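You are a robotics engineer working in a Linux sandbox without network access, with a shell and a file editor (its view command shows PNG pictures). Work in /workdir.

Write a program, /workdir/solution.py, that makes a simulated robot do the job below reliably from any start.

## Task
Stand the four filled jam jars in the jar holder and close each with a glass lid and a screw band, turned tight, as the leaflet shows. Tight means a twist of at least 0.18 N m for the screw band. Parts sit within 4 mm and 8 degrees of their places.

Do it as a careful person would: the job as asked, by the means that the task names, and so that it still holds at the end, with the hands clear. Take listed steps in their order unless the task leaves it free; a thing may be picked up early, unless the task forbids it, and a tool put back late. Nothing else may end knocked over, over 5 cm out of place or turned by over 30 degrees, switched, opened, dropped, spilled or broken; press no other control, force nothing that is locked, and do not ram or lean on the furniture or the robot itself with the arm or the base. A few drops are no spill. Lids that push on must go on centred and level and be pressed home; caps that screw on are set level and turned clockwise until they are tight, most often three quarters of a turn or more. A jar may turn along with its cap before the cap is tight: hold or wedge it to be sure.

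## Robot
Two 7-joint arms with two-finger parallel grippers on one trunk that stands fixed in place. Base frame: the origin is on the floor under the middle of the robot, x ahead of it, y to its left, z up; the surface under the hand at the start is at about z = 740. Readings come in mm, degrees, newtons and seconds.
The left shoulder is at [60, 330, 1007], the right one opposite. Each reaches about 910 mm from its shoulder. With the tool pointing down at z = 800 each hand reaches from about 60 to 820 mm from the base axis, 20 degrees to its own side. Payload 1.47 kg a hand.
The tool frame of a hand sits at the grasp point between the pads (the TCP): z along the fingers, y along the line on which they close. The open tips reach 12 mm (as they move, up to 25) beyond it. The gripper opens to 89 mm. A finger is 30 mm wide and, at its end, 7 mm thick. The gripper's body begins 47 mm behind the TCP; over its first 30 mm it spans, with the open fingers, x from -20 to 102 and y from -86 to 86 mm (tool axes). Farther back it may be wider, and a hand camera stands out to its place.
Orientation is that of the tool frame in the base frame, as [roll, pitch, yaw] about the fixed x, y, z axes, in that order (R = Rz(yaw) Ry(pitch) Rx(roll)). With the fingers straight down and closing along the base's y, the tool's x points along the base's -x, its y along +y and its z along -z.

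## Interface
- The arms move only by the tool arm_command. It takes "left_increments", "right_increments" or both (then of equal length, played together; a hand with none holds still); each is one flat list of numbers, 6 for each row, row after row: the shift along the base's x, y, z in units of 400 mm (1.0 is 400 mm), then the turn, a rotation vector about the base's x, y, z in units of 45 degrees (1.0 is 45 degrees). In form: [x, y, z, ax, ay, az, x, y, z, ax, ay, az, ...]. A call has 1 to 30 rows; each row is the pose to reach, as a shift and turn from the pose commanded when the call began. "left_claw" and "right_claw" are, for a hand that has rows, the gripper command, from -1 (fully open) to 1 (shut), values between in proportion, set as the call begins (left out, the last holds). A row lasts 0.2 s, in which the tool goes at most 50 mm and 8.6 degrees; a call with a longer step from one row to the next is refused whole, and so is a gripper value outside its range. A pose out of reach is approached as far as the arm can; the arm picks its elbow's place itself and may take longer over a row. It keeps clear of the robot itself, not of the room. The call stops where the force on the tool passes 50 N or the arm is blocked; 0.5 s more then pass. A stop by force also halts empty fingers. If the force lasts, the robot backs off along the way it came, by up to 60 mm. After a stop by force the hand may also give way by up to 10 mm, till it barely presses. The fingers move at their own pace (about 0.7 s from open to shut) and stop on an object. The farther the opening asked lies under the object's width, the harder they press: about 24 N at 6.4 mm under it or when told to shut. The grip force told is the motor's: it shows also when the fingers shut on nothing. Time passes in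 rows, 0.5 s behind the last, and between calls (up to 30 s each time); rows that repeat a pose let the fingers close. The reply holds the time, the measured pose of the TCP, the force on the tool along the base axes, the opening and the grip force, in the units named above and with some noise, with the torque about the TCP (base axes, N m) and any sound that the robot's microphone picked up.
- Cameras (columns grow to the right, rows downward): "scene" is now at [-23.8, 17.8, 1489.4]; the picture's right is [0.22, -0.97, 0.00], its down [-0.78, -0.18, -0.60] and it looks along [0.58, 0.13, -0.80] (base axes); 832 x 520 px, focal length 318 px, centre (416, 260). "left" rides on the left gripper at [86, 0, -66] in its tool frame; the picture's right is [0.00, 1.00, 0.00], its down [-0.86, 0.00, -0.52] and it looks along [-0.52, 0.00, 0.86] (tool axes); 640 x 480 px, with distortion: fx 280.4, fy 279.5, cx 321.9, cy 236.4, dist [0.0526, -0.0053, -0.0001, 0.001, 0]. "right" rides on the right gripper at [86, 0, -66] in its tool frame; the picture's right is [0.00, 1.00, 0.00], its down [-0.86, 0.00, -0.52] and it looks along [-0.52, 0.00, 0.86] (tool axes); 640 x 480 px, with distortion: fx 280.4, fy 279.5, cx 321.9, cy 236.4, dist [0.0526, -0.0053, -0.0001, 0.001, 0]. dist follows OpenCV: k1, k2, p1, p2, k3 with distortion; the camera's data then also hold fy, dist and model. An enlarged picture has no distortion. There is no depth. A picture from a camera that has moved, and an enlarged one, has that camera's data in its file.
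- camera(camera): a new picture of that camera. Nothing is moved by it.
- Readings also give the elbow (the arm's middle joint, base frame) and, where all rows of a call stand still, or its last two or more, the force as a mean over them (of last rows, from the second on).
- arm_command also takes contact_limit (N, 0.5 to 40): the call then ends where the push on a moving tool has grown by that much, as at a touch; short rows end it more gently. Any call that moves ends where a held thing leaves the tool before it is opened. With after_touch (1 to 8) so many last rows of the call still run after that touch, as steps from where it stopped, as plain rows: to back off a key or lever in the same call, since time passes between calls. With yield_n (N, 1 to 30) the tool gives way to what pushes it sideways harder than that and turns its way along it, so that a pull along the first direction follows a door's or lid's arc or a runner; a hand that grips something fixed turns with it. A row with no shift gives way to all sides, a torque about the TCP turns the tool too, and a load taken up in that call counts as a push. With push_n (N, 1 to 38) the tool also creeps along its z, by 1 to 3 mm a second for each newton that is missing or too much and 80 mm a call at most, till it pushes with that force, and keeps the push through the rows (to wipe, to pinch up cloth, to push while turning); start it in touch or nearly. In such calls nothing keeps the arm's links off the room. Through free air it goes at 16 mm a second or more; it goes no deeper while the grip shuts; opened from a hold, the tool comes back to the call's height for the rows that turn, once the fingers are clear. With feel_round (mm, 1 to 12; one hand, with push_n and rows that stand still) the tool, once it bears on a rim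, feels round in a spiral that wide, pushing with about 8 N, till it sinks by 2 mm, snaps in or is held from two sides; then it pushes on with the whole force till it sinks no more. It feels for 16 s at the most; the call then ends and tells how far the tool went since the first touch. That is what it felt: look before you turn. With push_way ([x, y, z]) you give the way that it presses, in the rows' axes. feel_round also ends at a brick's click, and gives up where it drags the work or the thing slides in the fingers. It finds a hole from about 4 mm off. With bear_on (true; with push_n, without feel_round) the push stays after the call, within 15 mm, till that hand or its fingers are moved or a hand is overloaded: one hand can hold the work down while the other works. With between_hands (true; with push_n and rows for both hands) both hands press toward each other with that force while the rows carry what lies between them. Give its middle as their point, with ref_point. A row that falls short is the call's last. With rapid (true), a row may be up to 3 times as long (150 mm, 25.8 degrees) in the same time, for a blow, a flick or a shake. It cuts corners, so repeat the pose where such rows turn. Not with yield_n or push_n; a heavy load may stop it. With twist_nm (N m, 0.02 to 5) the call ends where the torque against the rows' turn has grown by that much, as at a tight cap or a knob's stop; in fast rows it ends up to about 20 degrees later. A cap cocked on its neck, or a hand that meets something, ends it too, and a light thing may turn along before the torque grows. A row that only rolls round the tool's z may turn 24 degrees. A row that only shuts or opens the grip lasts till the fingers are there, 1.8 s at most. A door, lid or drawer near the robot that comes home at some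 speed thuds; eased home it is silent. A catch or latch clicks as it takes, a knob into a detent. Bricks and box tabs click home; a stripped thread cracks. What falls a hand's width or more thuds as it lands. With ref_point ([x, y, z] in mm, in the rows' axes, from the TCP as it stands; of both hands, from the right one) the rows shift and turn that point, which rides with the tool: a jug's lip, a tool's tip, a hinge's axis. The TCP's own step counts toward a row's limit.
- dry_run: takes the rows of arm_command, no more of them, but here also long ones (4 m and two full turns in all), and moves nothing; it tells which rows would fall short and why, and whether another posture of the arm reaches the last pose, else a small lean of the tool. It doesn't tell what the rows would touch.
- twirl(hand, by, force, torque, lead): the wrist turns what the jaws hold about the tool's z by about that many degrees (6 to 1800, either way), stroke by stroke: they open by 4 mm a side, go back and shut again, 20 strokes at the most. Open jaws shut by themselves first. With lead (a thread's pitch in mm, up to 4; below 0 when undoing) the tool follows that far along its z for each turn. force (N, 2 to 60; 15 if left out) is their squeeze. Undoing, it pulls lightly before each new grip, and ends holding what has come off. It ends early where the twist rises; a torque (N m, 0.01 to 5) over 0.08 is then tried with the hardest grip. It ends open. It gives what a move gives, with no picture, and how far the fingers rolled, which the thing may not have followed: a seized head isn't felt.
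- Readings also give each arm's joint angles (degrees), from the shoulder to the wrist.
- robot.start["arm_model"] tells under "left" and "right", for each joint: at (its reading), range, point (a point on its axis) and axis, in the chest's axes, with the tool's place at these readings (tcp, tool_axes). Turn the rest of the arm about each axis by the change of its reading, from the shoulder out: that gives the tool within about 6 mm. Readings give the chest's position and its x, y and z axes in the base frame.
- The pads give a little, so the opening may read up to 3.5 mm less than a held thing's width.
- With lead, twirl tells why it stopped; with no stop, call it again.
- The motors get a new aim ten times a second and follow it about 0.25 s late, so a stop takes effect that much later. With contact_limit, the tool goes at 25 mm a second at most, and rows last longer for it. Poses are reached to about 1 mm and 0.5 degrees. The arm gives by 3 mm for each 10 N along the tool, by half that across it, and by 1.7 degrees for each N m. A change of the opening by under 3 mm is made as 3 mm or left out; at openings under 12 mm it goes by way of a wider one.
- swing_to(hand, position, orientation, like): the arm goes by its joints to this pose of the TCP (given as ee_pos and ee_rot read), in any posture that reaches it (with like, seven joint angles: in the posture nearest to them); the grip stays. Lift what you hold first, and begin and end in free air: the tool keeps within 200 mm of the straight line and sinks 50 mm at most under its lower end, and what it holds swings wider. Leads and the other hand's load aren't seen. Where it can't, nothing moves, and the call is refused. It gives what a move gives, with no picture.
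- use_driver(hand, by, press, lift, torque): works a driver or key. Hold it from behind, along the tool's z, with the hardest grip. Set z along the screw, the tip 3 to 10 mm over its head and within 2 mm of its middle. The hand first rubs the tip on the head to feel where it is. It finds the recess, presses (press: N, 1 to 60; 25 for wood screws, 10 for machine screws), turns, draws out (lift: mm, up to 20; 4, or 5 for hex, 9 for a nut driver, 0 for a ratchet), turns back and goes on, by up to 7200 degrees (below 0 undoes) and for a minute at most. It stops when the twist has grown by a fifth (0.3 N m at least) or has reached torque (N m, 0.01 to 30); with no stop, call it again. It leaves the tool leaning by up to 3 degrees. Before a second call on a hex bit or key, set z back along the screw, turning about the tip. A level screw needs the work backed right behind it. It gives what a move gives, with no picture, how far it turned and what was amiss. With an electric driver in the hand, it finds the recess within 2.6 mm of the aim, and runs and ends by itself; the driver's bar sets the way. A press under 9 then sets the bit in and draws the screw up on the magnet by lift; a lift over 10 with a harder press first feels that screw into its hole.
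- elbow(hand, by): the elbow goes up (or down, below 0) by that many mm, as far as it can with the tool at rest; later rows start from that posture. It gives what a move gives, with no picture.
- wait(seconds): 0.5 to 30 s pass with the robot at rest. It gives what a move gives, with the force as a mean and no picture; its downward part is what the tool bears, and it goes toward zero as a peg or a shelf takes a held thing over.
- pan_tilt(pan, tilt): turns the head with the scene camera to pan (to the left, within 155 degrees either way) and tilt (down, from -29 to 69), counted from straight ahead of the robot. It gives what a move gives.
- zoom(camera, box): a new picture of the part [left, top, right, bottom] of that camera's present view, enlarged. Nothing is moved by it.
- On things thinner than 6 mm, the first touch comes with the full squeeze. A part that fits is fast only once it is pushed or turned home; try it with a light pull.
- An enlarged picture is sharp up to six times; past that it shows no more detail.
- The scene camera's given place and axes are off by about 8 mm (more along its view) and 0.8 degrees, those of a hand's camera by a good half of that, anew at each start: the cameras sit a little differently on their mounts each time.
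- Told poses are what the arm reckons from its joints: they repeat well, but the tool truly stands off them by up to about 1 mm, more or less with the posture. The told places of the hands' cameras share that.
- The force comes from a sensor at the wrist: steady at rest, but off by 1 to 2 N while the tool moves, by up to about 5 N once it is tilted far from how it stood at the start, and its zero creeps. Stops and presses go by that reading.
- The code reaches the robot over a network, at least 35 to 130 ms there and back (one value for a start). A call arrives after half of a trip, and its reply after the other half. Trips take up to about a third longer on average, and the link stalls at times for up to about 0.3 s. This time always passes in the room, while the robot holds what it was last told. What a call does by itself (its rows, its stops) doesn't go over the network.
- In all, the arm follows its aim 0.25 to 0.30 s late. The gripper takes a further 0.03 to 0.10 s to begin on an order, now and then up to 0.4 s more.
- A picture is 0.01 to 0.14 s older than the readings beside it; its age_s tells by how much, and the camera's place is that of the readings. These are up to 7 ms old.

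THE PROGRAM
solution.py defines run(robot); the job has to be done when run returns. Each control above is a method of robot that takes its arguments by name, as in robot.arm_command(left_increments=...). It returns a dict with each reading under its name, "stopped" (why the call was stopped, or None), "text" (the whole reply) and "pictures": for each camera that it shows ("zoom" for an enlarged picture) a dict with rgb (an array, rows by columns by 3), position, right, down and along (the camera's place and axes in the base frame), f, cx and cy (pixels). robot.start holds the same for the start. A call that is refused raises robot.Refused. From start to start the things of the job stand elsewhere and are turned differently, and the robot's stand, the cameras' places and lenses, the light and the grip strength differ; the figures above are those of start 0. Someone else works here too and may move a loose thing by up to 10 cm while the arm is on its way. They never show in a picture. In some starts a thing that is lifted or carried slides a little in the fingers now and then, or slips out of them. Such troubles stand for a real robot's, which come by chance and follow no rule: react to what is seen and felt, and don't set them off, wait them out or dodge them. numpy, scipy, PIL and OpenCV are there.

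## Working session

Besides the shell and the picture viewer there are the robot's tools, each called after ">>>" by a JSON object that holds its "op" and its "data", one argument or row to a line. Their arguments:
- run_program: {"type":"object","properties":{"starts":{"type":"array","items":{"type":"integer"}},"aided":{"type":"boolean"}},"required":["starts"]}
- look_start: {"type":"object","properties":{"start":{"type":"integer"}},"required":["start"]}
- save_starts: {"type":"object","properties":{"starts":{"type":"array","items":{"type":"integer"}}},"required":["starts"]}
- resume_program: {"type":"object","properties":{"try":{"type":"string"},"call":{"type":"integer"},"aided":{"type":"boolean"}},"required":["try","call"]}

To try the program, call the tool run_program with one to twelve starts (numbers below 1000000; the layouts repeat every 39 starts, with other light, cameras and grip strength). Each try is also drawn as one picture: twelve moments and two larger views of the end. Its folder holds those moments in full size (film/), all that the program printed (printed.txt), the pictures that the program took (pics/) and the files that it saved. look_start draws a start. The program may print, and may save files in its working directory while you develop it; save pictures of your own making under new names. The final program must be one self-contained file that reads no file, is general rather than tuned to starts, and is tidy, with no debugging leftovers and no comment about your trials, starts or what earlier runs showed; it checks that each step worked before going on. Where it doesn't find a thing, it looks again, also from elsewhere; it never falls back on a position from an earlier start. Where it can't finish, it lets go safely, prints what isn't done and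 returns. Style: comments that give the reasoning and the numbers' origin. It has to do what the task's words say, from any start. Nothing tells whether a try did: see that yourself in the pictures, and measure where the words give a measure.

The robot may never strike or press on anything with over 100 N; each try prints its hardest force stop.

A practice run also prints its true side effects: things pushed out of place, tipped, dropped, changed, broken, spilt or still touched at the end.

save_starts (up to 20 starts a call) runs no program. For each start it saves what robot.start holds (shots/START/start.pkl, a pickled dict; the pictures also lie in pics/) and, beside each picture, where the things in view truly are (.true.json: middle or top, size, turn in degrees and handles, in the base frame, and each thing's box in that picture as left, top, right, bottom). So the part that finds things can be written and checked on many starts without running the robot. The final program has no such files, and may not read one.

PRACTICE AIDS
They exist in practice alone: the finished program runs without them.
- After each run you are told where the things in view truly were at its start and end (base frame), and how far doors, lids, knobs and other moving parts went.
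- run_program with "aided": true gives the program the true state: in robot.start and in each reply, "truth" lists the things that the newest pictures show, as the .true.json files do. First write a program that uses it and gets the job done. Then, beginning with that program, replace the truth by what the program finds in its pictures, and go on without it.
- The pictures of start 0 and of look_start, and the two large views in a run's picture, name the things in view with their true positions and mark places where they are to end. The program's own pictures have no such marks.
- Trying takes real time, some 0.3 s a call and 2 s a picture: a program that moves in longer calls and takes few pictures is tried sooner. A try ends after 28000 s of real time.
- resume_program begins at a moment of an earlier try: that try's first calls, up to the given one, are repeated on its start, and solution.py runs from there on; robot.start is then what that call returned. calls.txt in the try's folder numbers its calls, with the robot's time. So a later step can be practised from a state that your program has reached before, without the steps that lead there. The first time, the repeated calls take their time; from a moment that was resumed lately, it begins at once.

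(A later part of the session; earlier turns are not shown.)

```bash
cd /workdir && ls && cat build.sh && wc -l src/*.py && cat src/a_head.py src/b_vision.py
```

```text
__pycache__
build.sh
dev
out
pics
runs
shots
solution.py
src
start0
#!/bin/bash
cd /workdir
cat src/[a-e]_*.py > solution.py
[ "$1" = final ] || cat dev/debug.py >> solution.py
python -m py_compile solution.py && wc -l solution.py
   56 src/a_head.py
  380 src/b_vision.py
  101 src/c_table.py
  229 src/d_arm.py
  436 src/e_job.py
 1202 total
"""Stand four jam jars in their holder, lay a glass lid on each and screw a band down on it.

The head camera maps the table. Each hand camera is then calibrated on the holder, and every
grasp and every placing is aimed by fitting the part's known edges to a close picture. A part
is measured again while it is held, because it may have slid. All lengths are mm, all angles
degrees, all places in the base frame.
"""
import functools
import itertools
import math
from dataclasses import dataclass, replace

import cv2
import numpy as np
from scipy import ndimage
from scipy.optimize import least_squares, minimize
from scipy.spatial import KDTree
from scipy.spatial.transform import Rotation

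TABLE = 740.0  # height of the work surface, as given for this robot
UP = np.array([0.0, 0.0, 1.0])

# The holder, measured in pictures: a board with four hexagonal sockets whose flats face its x.
BOARD_HALF, BOARD_TOP = 96.0, 14.0
SOCKET_PITCH, SOCKET_OUTER, SOCKET_INNER, SOCKET_WALL = 92.0, 33.0, 27.0, 18.0
SOCKET_OFFSETS = np.array([[x, y, 0] for x in (-0.5, 0.5) for y in (-0.5, 0.5)]) * SOCKET_PITCH


def wrap(angle, period=360.0):
    """The same angle within half a period of zero."""
    return (angle + period / 2) % period - period / 2


def turn(axis, angle):
    return Rotation.from_euler(axis, angle, degrees=True).as_matrix()


def direction(angle):
    """Level unit vectors at these bearings."""
    a = np.radians(angle)
    return np.stack([np.cos(a), np.sin(a), np.zeros_like(a)], axis=-1)


def unit(vectors):
    return vectors / np.maximum(np.linalg.norm(vectors, axis=-1, keepdims=True), 1e-9)


def bearing_of(axes):
    return math.degrees(math.atan2(axes[1, 0], axes[0, 0]))


def apart(a, b):
    """Level distance of two places."""
    return math.hypot(a[0] - b[0], a[1] - b[1])


# ---------------------------------------------------------------------------------------------
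# Pictures
# ---------------------------------------------------------------------------------------------

class View:
    """A picture and its camera. `mount` corrects the told camera: shift and turn in its own axes."""

    def __init__(self, picture, mount=np.zeros(6)):
        self.picture, self.mount = picture, mount
        axes = np.array([picture['right'], picture['down'], picture['along']], float)
        self.origin = np.array(picture['position'], float) + mount[:3] @ axes
        self.axes = Rotation.from_rotvec(mount[3:], degrees=True).as_matrix().T @ axes
        self.height, self.width = picture['rgb'].shape[:2]

    def project(self, points):
        """Pixel coordinates (array indices) of points; those behind the camera land far outside."""
        pic = self.picture
        local = (np.asarray(points) - self.origin) @ self.axes.T
        depth = np.maximum(local[..., 2], 1e-3)
        x, y = np.clip(local[..., 0] / depth, -2.5, 2.5), np.clip(local[..., 1] / depth, -2.5, 2.5)
        if pic.get('dist') is not None:
            k1, k2, p1, p2, k3 = pic['dist']
            r2 = x * x + y * y
            radial = 1 + r2 * (k1 + r2 * (k2 + r2 * k3))
            x, y = (x * radial + 2 * p1 * x * y + p2 * (r2 + 2 * x * x),
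                    y * radial + 2 * p2 * x * y + p1 * (r2 + 2 * y * y))
        return np.stack([pic['cx'] + pic['f'] * x, pic['cy'] + pic.get('fy', pic['f']) * y], -1) - 0.5

    def scale(self, points):
        """Pixels per mm at these points."""
        return self.picture['f'] / np.maximum((np.asarray(points) - self.origin) @ self.axes[2], 1.0)

    def inside(self, pixels, border=0):
        return ((pixels >= border) & (pixels <= np.array([self.width, self.height]) - 1 - border)).all(-1)

    def tones(self, blur=0.0):
        """Log colours: their differences don't depend on exposure. The offset quiets dark grain."""
        tones = np.log(self.picture['rgb'].astype(np.float32) + 12)
        return cv2.GaussianBlur(tones, (0, 0), blur) if blur else tones


class Grid:
    """A rectangle of the table in square cells, indexed [x, y]."""

    def __init__(self, low, high, step):
        self.low, self.step = np.array(low[:2], float), step
        self.x, self.y = np.meshgrid(np.arange(low[0], high[0], step), np.arange(low[1], high[1], step),
                                     indexing='ij')

    def cell(self, points):
        index = np.rint((np.asarray(points)[..., :2] - self.low) / self.step).astype(int)
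        return (np.clip(index[..., 0], 0, self.x.shape[0] - 1), np.clip(index[..., 1], 0, self.x.shape[1] - 1))

    def square(self, side):
        return np.ones((int(side / self.step) | 1,) * 2, np.uint8)


WORKSPACE = Grid((200, -560), (1000, 620), 2.5)


def from_above(views, grid, z):
    """The views laid onto the level plane at height z, as colours relative to the bare table.

    Returns redness (log R/G), yellowness (log G/B) and brightness; NaN where no view reaches.
    The table fills most of every view, so the median is its colour whatever the light.
    """
    points = np.stack([grid.x, grid.y, np.full_like(grid.x, z)], -1)
    total, count = np.zeros(points.shape, np.float32), np.zeros(grid.x.shape, np.float32)
    for view in views:
        pixels = view.project(points).astype(np.float32)
        seen = view.inside(pixels, 1)
        if seen.any():
            blur = 0.3 * grid.step * np.median(view.scale(points[seen]))
            total[seen] += cv2.remap(view.tones(blur), pixels, None, cv2.INTER_LINEAR)[seen]
            count += seen
    tones = total / np.where(count > 0, count, np.nan)[..., None]
    planes = np.stack([tones[..., 0] - tones[..., 1], tones[..., 1] - tones[..., 2], tones.mean(-1)])
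    if not count.any():
        return planes
    return planes - np.nanmedian(planes, axis=(1, 2))[:, None, None]


def around(plane, grid, radius):
    """For every cell, the plane's values at 16 points on a circle about it."""
    shifts = direction(np.arange(16) * 22.5) * radius / grid.step
    return np.stack([cv2.warpAffine(plane, np.float32([[1, 0, -s[1]], [0, 1, -s[0]]]), plane.shape[::-1],
                                    borderValue=np.nan) for s in shifts])


def most(stack):
    """The value that two thirds of the circle reach: glints and neighbours may spoil the rest."""
    return np.partition(np.nan_to_num(stack, nan=-1.0), 5, axis=0)[5]


def likeness(kind, views, grid):
    """How much each cell looks like the middle of a part of this kind; about 1 at a plain one."""
    if kind is JAR:  # red in every slice up to the jam's surface, and bare table round about
        slices = []
        for z in (10, 28, 46, 61):
            red, yellow, _ = from_above(views, grid, TABLE + z)
            jam = np.clip((red - np.maximum(yellow - 0.3, 0)) / 0.45, 0, 1)
            slices.append(np.nan_to_num(around(jam, grid, 14)).mean(0))
        crowded = -most(-around(np.abs(red) + np.abs(yellow), grid, 50))
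        # From steeply above the sides mirror the table, so the jam itself counts most.
        return np.average(slices, 0, (1, 1, 2, 3)) * (crowded < 0.6)
    if kind is LID:  # an orange ring round a pale middle
        red, yellow, bright = from_above(views, grid, TABLE + 8)
        ring = around(red - np.maximum(yellow - 0.55, 0), grid, 19.7)
        contrast = most(ring - np.maximum(around(red, grid, 11), around(red, grid, 31)))
        return contrast / 0.3 * (most(around(bright, grid, 7)) > -0.55)
    # A band: a golden ring round a hole, with a plain table beyond its wall.
    red, yellow, bright = from_above(views, grid, TABLE + 20)
    gold = yellow - 3 * np.maximum(-red, 0) - np.maximum(red - 0.7, 0)
    outside = most(around(gold, grid, 21.5) - np.fmax(around(gold, grid, 34), 0))
    hole = most(around(bright, grid, 21.5) - around(bright, grid, 9))
    return np.minimum(outside / 0.6, hole / 0.3 + 0.5)  # in an upturned one little of the hole shows


def spot(kind, views, grid):
    """Places that look like a part of this kind, the best first."""
    score = cv2.blur(likeness(kind, views, grid).astype(np.float32), (3, 3) if kind is JAR else (1, 1))
    peaks = np.argwhere((score > 0.55) & (score == cv2.dilate(score, grid.square(50))))
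    found = []
    for i, j in sorted(peaks.tolist(), key=lambda p: -score[p[0], p[1]]):
        place = np.array([grid.x[i, j], grid.y[i, j], TABLE])
        if all(apart(place, other) > 40 for other in found):
            found.append(place)
    return found


def spot_holder(views, grid):
    """Middle and yaw of the four teal sockets, or None."""
    red, yellow, _ = from_above(views, grid, TABLE + BOARD_TOP + SOCKET_WALL / 2)
    teal = np.nan_to_num(np.clip(-red / 0.4, 0, 1) * (yellow < 0.9)).astype(np.float32)
    patch = Grid((-110, -110), (110 + grid.step, 110 + grid.step), grid.step)
    cells = np.stack([patch.x, patch.y, np.zeros_like(patch.x)], -1)
    best = (0.45, None)  # the least correlation that counts
    for yaw in range(-90, 90, 3):  # the pattern repeats after half a turn
        local = (cells @ turn('z', yaw))[:, :, None] - SOCKET_OFFSETS
        apothem = (local @ direction(np.arange(6) * 60.0).T).max(-1).min(-1)
        walls = np.exp(-((apothem - (SOCKET_INNER + SOCKET_OUTER) / 2) / 6) ** 2).astype(np.float32)
        match = cv2.matchTemplate(teal + 0.02 * (np.indices(teal.shape).sum(0) % 2).astype(np.float32),
                                  walls, cv2.TM_CCOEFF_NORMED)
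        i, j = np.unravel_index(match.argmax(), match.shape)
        if match[i, j] > best[0]:
            best = (match[i, j], (np.array([grid.x[i, j] + 110, grid.y[i, j] + 110, TABLE]), float(yaw)))
    return best[1]


# ---------------------------------------------------------------------------------------------
# Fitting known edges to pictures
# ---------------------------------------------------------------------------------------------

RUN = 6  # edge points come in runs of this many, each along about 12 mm of one edge


@dataclass
class Edges:
    """Points on a thing's edges, in its own frame (origin under its middle, z up).

    A point can be seen where one of its two `faces` (normals) looks toward the camera.
    """
    points: np.ndarray
    tangents: np.ndarray
    faces: np.ndarray

    def __add__(self, other):
        return Edges(np.vstack([self.points, other.points]), np.vstack([self.tangents, other.tangents]),
                     np.vstack([self.faces, other.faces]))

    def above(self, z):
        keep = np.repeat(self.points[:, 2].reshape(-1, RUN).mean(1) > z, RUN)
        return Edges(self.points[keep], self.tangents[keep], self.faces[keep])

    def placed(self, origin, axes):
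        return Edges(self.points @ axes.T + origin, self.tangents @ axes.T, self.faces @ axes.T)


def rim(points, bearings, z, side):
    """A level edge; side says where it shows: 'near' to or 'far' from the camera, or 'all' round."""
    out = direction(bearings)
    normal = {'near': out, 'far': -out, 'all': 0 * out + UP}[side]
    return Edges(points + z * UP, direction(bearings + 90), np.stack([normal, normal], 1))


def circle(radius, z, side):
    bearings = (np.arange(12 * RUN) + 0.5) * 30 / RUN
    return rim(radius * direction(bearings), bearings, z, side)


def hexagon(apothem, z, side):
    """With a corner toward x. The corners themselves are left out."""
    bearings = np.repeat(30 + np.arange(6) * 60.0, 2 * RUN)
    offsets = np.tile(np.linspace(-0.48, 0.48, 2 * RUN), 6)[:, None]
    return rim(apothem * (direction(bearings) + offsets * direction(bearings + 90)), bearings, z, side)


def upright_edges(radius, low, high):
    """The six standing edges of a hexagonal body with a corner toward x."""
    bearings = np.repeat(np.arange(6) * 60.0, 2 * RUN)
    points = radius * direction(bearings) + np.tile(np.linspace(low, high, 2 * RUN), 6)[:, None] * UP
    return Edges(points, 0 * points + UP, np.stack([direction(bearings - 30), direction(bearings + 30)], 1))


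class Contrast:
    """Scores from 0 to 1 how well a picture, blurred by `blur` mm near a point, bears out a thing's edges.

    The step in colour across the edge is averaged over each run, where grain and clutter cancel
    out. A run counts half at a step of `half`, and never over 1, so glints can't outvote the rest.
    """

    def __init__(self, view, kind, near, blur, half):
        self.view, self.edges, self.half = view, kind.edges, half
        sigma = max(blur * float(view.scale(near)), 0.8)
        self.blur = sigma / float(view.scale(near))
        tones = view.tones(sigma) * sigma * math.sqrt(2 * math.pi)  # slopes then read as the height of the step
        if kind.by_hue:
            tones = tones - tones[..., 1:2]
        self.slopes = np.gradient(tones, axis=1), np.gradient(tones, axis=0)

    def __call__(self, origins, axes):
        """For a stack of poses."""
        edges, back = self.edges, np.swapaxes(axes, 1, 2)
        sight = unit((self.view.origin - origins)[:, None] @ axes - edges.points[RUN // 2::RUN])
        facing = (edges.faces[RUN // 2::RUN] * sight[:, :, None]).sum(-1).max(-1)
        weights = np.clip(facing / 0.1, 0, 1)
        runs = weights.any(0)
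        if not runs.any():
            return np.zeros(len(origins))
        points, tangents = edges.points[np.repeat(runs, RUN)], edges.tangents[np.repeat(runs, RUN)]
        pixels = self.view.project(points @ back + origins[:, None])
        along = unit(self.view.project((points + 0.2 * tangents) @ back + origins[:, None]) - pixels)
        right, down = (cv2.remap(slope, pixels.astype(np.float32), None, cv2.INTER_LINEAR) for slope in self.slopes)
        across = right * along[..., 1:] - down * along[..., :1]
        steps = np.linalg.norm(across.reshape(len(origins), -1, RUN, 3).mean(2), axis=-1)
        return (weights[:, runs] * steps / (steps + self.half)).sum(1) / np.maximum(weights.sum(1), 1)


def climb(score, start, spread, stride):
    """The top of the hill of score(stack of numbers) that `start` stands on.

    Each number is held lightly to within `spread` of where it began; `stride` is the hill's width.
    """
    free = np.flatnonzero(spread)
    strides = np.eye(len(start))[free] * stride
    probes = 0.2 * np.vstack([np.zeros(len(free)), np.eye(len(free)), -np.eye(len(free))])

    def loss(steps):
        shifts = (steps + probes) @ strides
        values = 0.005 * ((shifts[:, free] / spread[free]) ** 2).sum(1) - score(start + shifts)
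        return values[0], (values[1:1 + len(free)] - values[1 + len(free):]) / 0.4

    return start + minimize(loss, np.zeros(len(free)), jac=True, method='L-BFGS-B', bounds=[(-12, 12)] * len(free),
                            options={'maxfun': 30, 'ftol': 1e-5}).x @ strides


def locate(view, kind, origin, axes, search, spread):
    """Finds a thing near a given pose. Returns its origin, its axes and its score.

    The six numbers are shifts along and turns about the thing's own axes. A raster of half-width
    `search` is tried first; the best few are then refined, each number by about `spread`.
    """
    def poses(numbers):
        return origin + numbers[..., :3] @ axes.T, axes @ turn('xyz', numbers[..., 3:])

    size = np.linalg.norm(kind.edges.points[:, :2], axis=1).mean()
    # From a blur of 3 % of the thing's radius down to the sharpness of a close picture.
    coarse, middle, fine = (Contrast(view, kind, origin, blur, half)
                            for blur, half in zip(np.geomspace(size / 30, 0.35, 3), (0.12, 0.2, 0.3)))
    lever = np.array([1, 1, 1, *[57.3 / np.linalg.norm(kind.edges.points, axis=1).mean()] * 3])  # degrees to a mm
    steps = 2.2 * coarse.blur * lever
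    counts = np.ceil(np.array(search) / steps)
    trials = steps * np.array(list(itertools.product(*(np.arange(-n, n + 1) for n in counts))))
    scores = np.concatenate([coarse(*poses(batch)) for batch in np.array_split(trials, len(trials) // 500 + 1)])
    rivals = []
    for _ in range(4):  # neighbouring edges of one part can mimic each other
        numbers = trials[scores.argmax()]
        scores[(np.abs(trials - numbers) <= 1.1 * steps).all(1)] = -1
        for contrast in (coarse, middle, fine):
            numbers = climb(lambda stack: contrast(*poses(stack)), numbers, np.array(spread), contrast.blur * lever)
        rivals.append(numbers)
    scores = Contrast(view, kind, origin, fine.blur, 0.1)(*poses(np.array(rivals)))
    return *poses(rivals[scores.argmax()]), float(scores.max())


@dataclass(frozen=True, eq=False)
class Kind:
    """What is known of one kind of part, measured in side views of it."""
    name: str
    width: float  # between the pads
    radius: float
    height: float
    edges: Edges
    facets: int = 0  # in so many ways round the pads fit it; 0 if it is round
    by_hue: bool = False  # its edges part two hues, so mere shading is to be ignored
    seat: float = 0.0  # of its foot above the foot of the part that it goes on
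    hold: float = 0.0  # height of the point that belongs between the pads
    tips: float = 0.0  # height down to which the fingertips go
    fallen: tuple = ()  # of a fallen part: its proper kind, and where its foot and axes now lie

    @property
    def proper(self):
        return self.fallen[0] if self.fallen else self


# A socket's wall: its outline against the board, and its floor's far edge.
SOCKET = Kind('socket', 2 * SOCKET_OUTER, 38.0, SOCKET_WALL,
              hexagon(SOCKET_OUTER, 0, 'near') + hexagon(SOCKET_OUTER, SOCKET_WALL, 'far')
              + hexagon(SOCKET_INNER, 0, 'far'), facets=6, by_hue=True)
# The jar is a hexagonal body up to 52 with a round glass neck. The tips stay above the socket's wall.
JAR_BODY = (hexagon(26, 2.5, 'near') + upright_edges(30, 6, 49) + hexagon(26, 52, 'near')
            + circle(21.5, 59.3, 'near'))
JAR = Kind('jar', 52.0, 30.0, 74.0,
           JAR_BODY + circle(18.3, 60.3, 'far') + circle(21.5, 74.3, 'far') + circle(18.3, 74.3, 'near'),
           facets=6, hold=42.0, tips=26.0)
# The lid is a glass plug 6 high, a rubber ring on it and a glass disc on top. The tips stay above the jar's thread.
LID = Kind('lid', 44.0, 22.0, 15.5,
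           circle(22, 6.1, 'near') + circle(22.1, 8.4, 'all') + circle(17, 8.2, 'all') + circle(21.7, 13.2, 'far'),
           seat=68.0, hold=10.5, tips=3.5)
# The band is a thin tube with a flange round the hole in its top. Before it is turned it rests on the thread.
BAND = Kind('band', 51.5, 26.0, 20.5, circle(18, 20.1, 'all') + circle(24.9, 20.1, 'all') + circle(25.7, -1, 'near'),
            seat=-1.0, hold=13.0, tips=4.0)
KINDS = (JAR, LID, BAND)

# How the parts may come to lie after a fall: a lid or a band upside down, a jar on a flat side.
# That is held across two corners and near its foot, which leaves its shoulder to the other hand.
ON_SIDE = (np.array([17.0, 0.0, 26.0]), turn('y', -90) @ turn('z', 30))
FALLEN = {
    JAR: Kind('jar', 60.0, 58.0, 52.0, (JAR_BODY + circle(21.5, 74.3, 'near')).placed(*ON_SIDE),
              facets=2, hold=26.0, tips=16.0, fallen=(JAR, *ON_SIDE)),
    LID: replace(LID, hold=7.5, tips=2.5, fallen=(LID, LID.height * UP, turn('y', 180)),
                 edges=circle(21.7, 2.3, 'near') + circle(22, 7.1, 'near') + circle(22, 9.4, 'all')
                 + circle(17, 9.4, 'near') + circle(16.3, 15.5, 'far')),
    BAND: replace(BAND, fallen=(BAND, BAND.height * UP, turn('y', 180)),
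                  edges=circle(25.2, 0.5, 'near') + circle(18, 1, 'far') + circle(25.6, 21, 'all')
                  + circle(23.3, 21, 'all')),
}

HOLDER = replace(SOCKET, name='holder', edges=functools.reduce(
    Edges.__add__, (SOCKET.edges.placed(offset + BOARD_TOP * UP, turn('z', 30)) for offset in SOCKET_OFFSETS)))


def recognise(view, kind, place, reach):
    """Fits a part, upright or fallen, to the table within `reach` of a place. Returns kind, place, yaw and score."""
    fits = []
    for guise in (kind, FALLEN[kind]):
        turns = 180 / guise.facets * (2 if guise.fallen else 1) if guise.facets else 0  # a lying jar has two unlike ends
        origin, axes, score = locate(view, guise, place, np.eye(3), (reach, reach, 0, 0, 0, turns),
                                     (5, 5, 0, 0, 0, min(turns, 10)))
        fits.append((guise, origin, bearing_of(axes), score))
    if kind is not LID:
        return max(fits, key=lambda fit: fit[3])
    # A lid's edges are much alike either way up, but its ring is redder than its middle by 0.3 to 0.4
    # when it is seen through the glass and by 0.8 when it lies bare.
    tones = view.tones()
    ring, middle = (np.median(cv2.remap(tones[..., 0] - tones[..., 1], pixels[None], None, cv2.INTER_LINEAR))
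                    for radius in (19.6, 8)
                    for pixels in [view.project(circle(radius, 8.8, 'all').points + fits[0][1]).astype(np.float32)])
    return fits[int(ring - middle > 0.58)]


def sight_holder(view, centre, yaw):
    """Where points of the holder are in this view; None if it isn't within a few mm of the given pose."""
    origin, axes, score = locate(view, HOLDER, centre, turn('z', yaw), (14, 14, 14, 0, 0, 2), (12, 12, 15, 2, 2, 2))
    return view.project(HOLDER.edges.points[::2 * RUN] @ axes.T + origin) if score > 0.55 else None


def fit_mount(views, sightings, centre, yaw, spread):
    """The holder's x, y and yaw and the camera's mount that explain the sightings, and the miss that remains.

    Each of the nine numbers may be off by its `spread`.
    """
    def residuals(change):
        points = HOLDER.edges.points[::2 * RUN] @ turn('z', yaw + change[2]).T + centre + [*change[:2], 0]
        misses = [(View(view.picture, change[3:]).project(points) - pixels) / view.scale(points)[:, None]
                  for view, pixels in zip(views, sightings)]
        return np.r_[np.ravel(misses), change / spread]

    fit = least_squares(residuals, np.zeros(9), x_scale=spread)
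    return centre + [*fit.x[:2], 0], yaw + fit.x[2], fit.x[3:], math.sqrt(np.mean(fit.fun[:-9] ** 2))
```

```bash
cd /workdir && cat src/c_table.py src/d_arm.py
```

```text
# ---------------------------------------------------------------------------------------------
# What is on the table
# ---------------------------------------------------------------------------------------------

FOUND = 0.55  # least score of a fit: a part scores 0.6 to 0.9, clutter up to 0.5


@dataclass(eq=False)
class Part:
    kind: Kind
    place: np.ndarray  # under its middle
    yaw: float = 0.0
    failed: tuple = ()  # yaws at which the hand didn't get hold of it

    def measure(self, view, search, level=True):
        """Sets the place from a close picture. Returns the lean, or None if the part isn't there.

        Where it is known to stand level at a known height, the fit is surer for being told so.
        """
        kind, turns = self.kind, 12 if self.kind.facets else 0
        if kind is JAR and self.place[2] > TABLE + 5:  # a socket or a hand hides its foot
            kind = replace(kind, edges=kind.edges.above(SOCKET_WALL + 2))
        place, axes, score = locate(view, kind, self.place, turn('z', self.yaw), (search, search, 0, 0, 0, turns),
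                                    (5, 5, *((0.7, 0, 0) if level else (2, 3, 3)), turns / 2))
        if score < FOUND:
            return None
        place = place + kind.height / 2 * (axes[:, 2] - UP)
        self.place, self.yaw = np.r_[place[:2], self.place[2] if level else place[2]], bearing_of(axes)
        return math.degrees(math.acos(min(axes[2, 2], 1.0)))


class Table:
    """The fixtures, the holder and the loose parts: everything a hand has to keep clear of."""

    def __init__(self, views, centre, yaw):
        self.centre, self.yaw = centre, yaw
        # Each stack begins with its socket and grows by a jar, a lid and a band.
        self.stacks = [[Part(SOCKET, centre + turn('z', yaw) @ offset + BOARD_TOP * UP, yaw + 30)]
                       for offset in SOCKET_OFFSETS]
        self.loose = []
        self.grid = grid = Grid((200, -750), (1200, 800), 5.0)
        red, yellow, _ = from_above(views, grid, TABLE)
        # The table's own colour varies by under 0.06, the palest fixture differs by 0.2.
        bare = cv2.blur(np.nan_to_num(np.abs(red) + np.abs(yellow), nan=1.0), (3, 3)) < 0.12
        bare |= self.off_board(np.stack([grid.x, grid.y, 0 * grid.x], -1)) < 20
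        patches, _ = ndimage.label(bare)
        foreign = (patches != np.bincount(patches[bare]).argmax()).astype(np.uint8)
        # No part of the job covers a square of 90 mm, so what does is a fixture, or unseen.
        fixed = cv2.morphologyEx(foreign, cv2.MORPH_OPEN, grid.square(90), borderValue=0)
        fixed[-10:] = 1
        # One that hides the table up to the far end stands upright: a wall, or a leaflet, which
        # leans back at a slope of 1.7. The others are boards with things under 30 mm high on them.
        upright = np.cumprod(fixed[::-1], axis=0)[::-1]
        # A leaflet's sides run straight back from its foot; the wedge that it hides beside them is bare.
        depth = upright.sum(0).astype(float)
        depth = np.where(depth > ndimage.maximum_filter1d(depth, 21) - 4, depth, ndimage.minimum_filter1d(depth, 21))
        behind_foot = grid.step * (np.arange(1 - len(fixed), 1)[:, None] + depth)
        height = np.maximum(30.0 * (fixed - upright), 1.7 * behind_foot)
        levels = (np.arange(70) + 0.5) * grid.step
        self.room = ndimage.distance_transform_edt(levels > height[..., None], sampling=grid.step) - grid.step / 2

    def off_board(self, points):
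        """Level distance from the holder's board."""
        local = np.abs((points - self.centre) @ turn('z', self.yaw))[..., :2]
        return np.linalg.norm(np.maximum(local - BOARD_HALF, 0), axis=-1)

    def off_fixtures(self, points):
        level = np.clip((points[..., 2] - TABLE) // self.grid.step, 0, self.room.shape[2] - 1).astype(int)
        return self.room[(*self.grid.cell(points), level)]

    def clearance(self, points, spared=()):
        """The least distance from these points to anything but the table top and the spared parts."""
        z = points[..., 2]
        least = min(self.off_fixtures(points).min(),
                    np.hypot(self.off_board(points), np.maximum(z - TABLE - BOARD_TOP, 0)).min())
        for part in itertools.chain(self.loose, *self.stacks):
            if part not in spared:
                beside = np.hypot(points[..., 0] - part.place[0], points[..., 1] - part.place[1]) - part.kind.radius
                above = z - part.place[2] - part.kind.height
                least = min(least, np.hypot(np.maximum(beside, 0), np.maximum(above, 0)).min())
        return least

    def has_room_for(self, place):
        """Whether a part that isn't on the map yet could stand here."""
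        return (self.off_board(place) > 10 and self.off_fixtures(place) > 10
                and all(apart(place, part.place) > 35 for part in self.loose))

    def hides(self, point, view):
        """Whether a stack stands in the line of sight: what seems to lie at that point is then a part of the stack."""
        sight = point + np.arange(0, 200, 5)[:, None] * unit(view.origin - point)
        return any(apart(spot, stack[-1].place) < 15 and spot[2] < stack[-1].place[2] + stack[-1].kind.height
                   for stack in self.stacks for spot in sight)

    def lying(self, kind):
        return [part for part in self.loose if part.kind.proper is kind]

    def waiting_for(self, kind):
        """The stacks whose next part is of this kind."""
        return [stack for stack in self.stacks if len(stack) == 1 + KINDS.index(kind)]


# ---------------------------------------------------------------------------------------------
# The arms
# ---------------------------------------------------------------------------------------------

class Trouble(Exception):
    """A step didn't work out."""


@dataclass(frozen=True)
class Pose:
    """Of the TCP. The tool's x, the camera's side, has bearing `yaw`; the fingers lean that way by `tilt`."""
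    place: np.ndarray
    yaw: float
    tilt: float = 0.0

    @property
    def axes(self):
        return turn('xyz', [180, -self.tilt, self.yaw])

    def hand(self, gap):
        """Points on the gripper at this opening."""
        return self.place + hand_outline(gap) @ self.axes.T

    def shifted(self, by):
        return replace(self, place=self.place + by)

    def at_height(self, z):
        return self.shifted((z - self.place[2]) * UP)


@dataclass(frozen=True)
class Load:
    """A part in the hand: its foot and its axes, both in tool axes."""
    kind: Kind
    offset: np.ndarray
    axes: np.ndarray

    @property
    def tilt(self):
        """The tilt of the tool at which the part is level."""
        return math.degrees(math.atan2(self.axes[0, 2], -self.axes[2, 2]))

    def pose_over(self, place, yaw):
        """The tool's pose when the part stands at this place."""
        pose = Pose(place, yaw, self.tilt)
        return pose.shifted(-pose.axes @ self.offset)


def ideal_load(kind, tilt):
    """How to hold a part: the pads' lower corner at kind.tips, and kind.hold well inside that corner."""
    rise, lean = kind.hold - kind.tips, math.radians(tilt)
    from_side = min(15.0, rise / 2 / max(math.sin(lean), 1e-6))  # the pads are 30 wide
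    from_end = (rise - from_side * math.sin(lean)) / math.cos(lean)
    held_at = np.array([from_side - 15, 0, finger_reach(kind.width) - from_end])
    axes = Pose(0 * UP, 0, tilt).axes.T
    return Load(kind, held_at - kind.hold * axes[:, 2], axes)


def finger_reach(gap):
    """How far the tips stand beyond the TCP; they swing on an arc, measured from the side."""
    return float(np.interp(gap, [20, 44, 52, 62, 75, 89], [25.1, 23.6, 22.5, 20.6, 17.1, 12.1]))


@functools.lru_cache(maxsize=None)
def hand_outline(gap):
    """Points on the gripper at this opening, in tool axes, from side views of it."""
    tip, pad, knuckle = finger_reach(gap), gap / 2, 50 + 0.42 * gap
    boxes = [((-15, 15), (pad, pad + 7), (tip - 10, tip)),  # fingertip
             ((-15, 15), (pad, pad + 13), (tip - 50, tip - 10)),  # finger
             ((-8, 8), (pad, (pad + 13 + knuckle) / 2), (-50, tip - 50)),  # its link
             ((-8, 8), (pad, knuckle), (-80, -45)),  # its knuckle
             ((-30, 35), (0, 52), (-160, -47)),  # body
             ((-52, 45), (0, 45), (-250, -80)),  # connector and wrist
             ((35, 112), (0, 20), (-100, -52))]  # camera
    half = []
    for box in boxes:
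        lines = [np.linspace(low, high, math.ceil((high - low) / 12) + 1) for low, high in box]
        points = np.array(list(itertools.product(*lines)))
        half.append(points[((points == np.min(box, 1)) | (points == np.max(box, 1))).any(1)])
    half = np.vstack(half)
    return np.vstack([half, half * [1, -1, 1]])


class Camera:
    def __init__(self, robot, name):
        self.robot, self.name = robot, name
        self.mount = np.zeros(6)

    def view(self):
        return View(self.robot.camera(camera=self.name)['pictures'][self.name], self.mount)

    def close_up(self, wide, middle, radius):
        """An enlarged view of what lies within `radius` of a point; `wide` is the present view."""
        half = float(wide.scale(middle)) * radius * np.array([wide.width / wide.height, 1])
        size = np.array([wide.width, wide.height])
        half = np.minimum(half, size / 2)
        centre = np.clip(wide.project(middle), half, size - half)
        box = np.r_[centre - half, centre + half].tolist()
        return View(self.robot.zoom(camera=self.name, box=box)['pictures']['zoom'], self.mount)

    def look_at(self, part):
        kind = part.kind
        return self.close_up(self.view(), part.place + kind.height / 2 * UP, kind.radius + kind.height / 4 + 16)


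class Arm:
    def __init__(self, robot, name, side):
        self.robot, self.name, self.side = robot, name, side
        self.shoulder = np.array([60.0, 330.0 * side, 1007.0])
        self.rest = Pose(np.array([480.0, 350.0 * side, 1100.0]), 0.0)  # out of the head camera's way
        self.camera = Camera(robot, name)
        self.readings = dict(robot.start)
        self.parked = False
        self.load = None

    def call(self, control, **arguments):
        """Works a control that moves this arm, and returns why it stopped early, if it did."""
        self.readings = getattr(self.robot, control)(**arguments)
        self.parked = False
        return self.readings['stopped']

    @property
    def place(self):
        return np.array(self.readings[self.name + '_ee_pos'])

    @property
    def axes(self):
        return turn('xyz', self.readings[self.name + '_ee_rot'])

    @property
    def pose(self):
        _, pitch, yaw = self.readings[self.name + '_ee_rot']
        return Pose(self.place, yaw, -pitch)

    @property
    def gap(self):
        return self.readings[self.name + '_finger_gap']

    def holds(self, kind):
        """The pads' give and a band's flutes keep the opening within 3.5 of the width."""
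        return abs(self.gap - kind.width) < 3.5

    def carried(self, load):
        """The part in the hand, as it stands now."""
        return Part(load.kind, self.place + self.axes @ load.offset, bearing_of(self.axes @ load.axes))

    def heading(self, place):
        return math.degrees(math.atan2(place[1] - self.shoulder[1], place[0] - self.shoulder[0]))

    def roll(self, pose):
        """The yaw counted from the arm's heading. The last joint follows it, and ends at 175."""
        return wrap(pose.yaw - self.heading(pose.place))

    def wrist(self, pose):
        """By the arm model it lies 247 behind the TCP and 76 off the tool's axis, toward the shoulder."""
        along = pose.axes[:, 2]
        toward = self.shoulder - pose.place
        return pose.place - 247 * along + 76 * unit(toward - (toward @ along) * along)

    def stretch(self, pose):
        return float(np.linalg.norm(self.wrist(pose) - self.shoulder))

    def reaches(self, pose):
        # Straight, the arm spans 649. Within 210 of the shoulder it folds against its base, and
        # reaching inward to less than 360 it throws its elbow outward, where a wall may stand.
        nearest = 210 + np.clip(1.2 * self.side * (self.shoulder[1] - pose.place[1]), 0, 150)
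        return self.stretch(pose) < 644 and apart(pose.place, self.shoulder) > nearest and abs(self.roll(pose)) < 150

    def line(self, start, goal, step):
        """Poses on the way, at most `step` mm and 7.5 degrees apart.

        The way curves round the shoulder, so it stays in reach, and it never rolls past the last joint's end.
        """
        ends = [(apart(pose.place, self.shoulder), self.heading(pose.place), pose.place[2], self.roll(pose), pose.tilt)
                for pose in (start, goal)]
        for count in itertools.count(2):
            poses = [Pose(self.shoulder + reach * direction(heading), heading + roll, tilt).at_height(z)
                     for reach, heading, z, roll, tilt in np.linspace(*ends, count)]
            if all(np.linalg.norm(b.place - a.place) < step and math.hypot(wrap(b.yaw - a.yaw), b.tilt - a.tilt) < 7.5
                   for a, b in zip(poses, poses[1:])):
                return poses[1:]

    def follow(self, poses, **options):
        """Runs through the poses, 30 to a call. Returns why it stopped early, if it did."""
        for first in range(0, len(poses), 30):
            rows = [np.r_[(pose.place - self.place) / 400,
                          Rotation.from_matrix(pose.axes @ self.axes.T).as_rotvec(degrees=True) / 45]
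                    for pose in poses[first:first + 30]]
            stopped = self.call('arm_command', **{self.name + '_increments': np.ravel(rows).tolist()}, **options)
            if stopped:
                return stopped
        return None

    def move(self, goal, step=35.0):
        """A straight move through free air."""
        for _ in range(2):  # an arm that was pressing on something springs back and needs a second go
            stopped = self.follow(self.line(self.pose, goal, step))
            if stopped:
                raise Trouble(f'the {self.name} arm was {stopped}')
            if np.linalg.norm(self.place - goal.place) < 4:
                return
        raise Trouble(f'the {self.name} arm fell short')

    def feel(self, goal, force, step=2.5):
        """A slow move that ends at a touch. The stop lags, so short rows keep the touch light."""
        return self.follow(self.line(self.pose, goal, step), contact_limit=force)

    def grip(self, gap):
        """Drives the fingers to this opening; 0 squeezes whatever is between them."""
        if abs(self.gap - gap) > 3 or gap == 0:  # smaller changes aren't made
            parked = self.parked
            self.call('arm_command', **{self.name + '_increments': [0.0] * 12, self.name + '_claw': 1 - 2 * gap / 89})
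            self.parked = parked

    def swing(self, goal, like):
        """Goes by the joints, into the posture nearest to `like`, which is given for the left arm."""
        mirrored = [angle * (self.side if joint % 2 == 0 else 1) for joint, angle in enumerate(like)]
        orientation = [180, -goal.tilt, goal.yaw]
        stopped = self.call('swing_to', hand=self.name, position=goal.place.tolist(), orientation=orientation,
                            like=mirrored)
        if stopped:
            raise Trouble(f'the {self.name} arm was {stopped}')

    def park(self):
        if not self.parked:
            self.swing(self.rest, (0, -11, 0, 107, 0, 84, 0))  # the elbow on top, the roll midway
            self.parked = True
```

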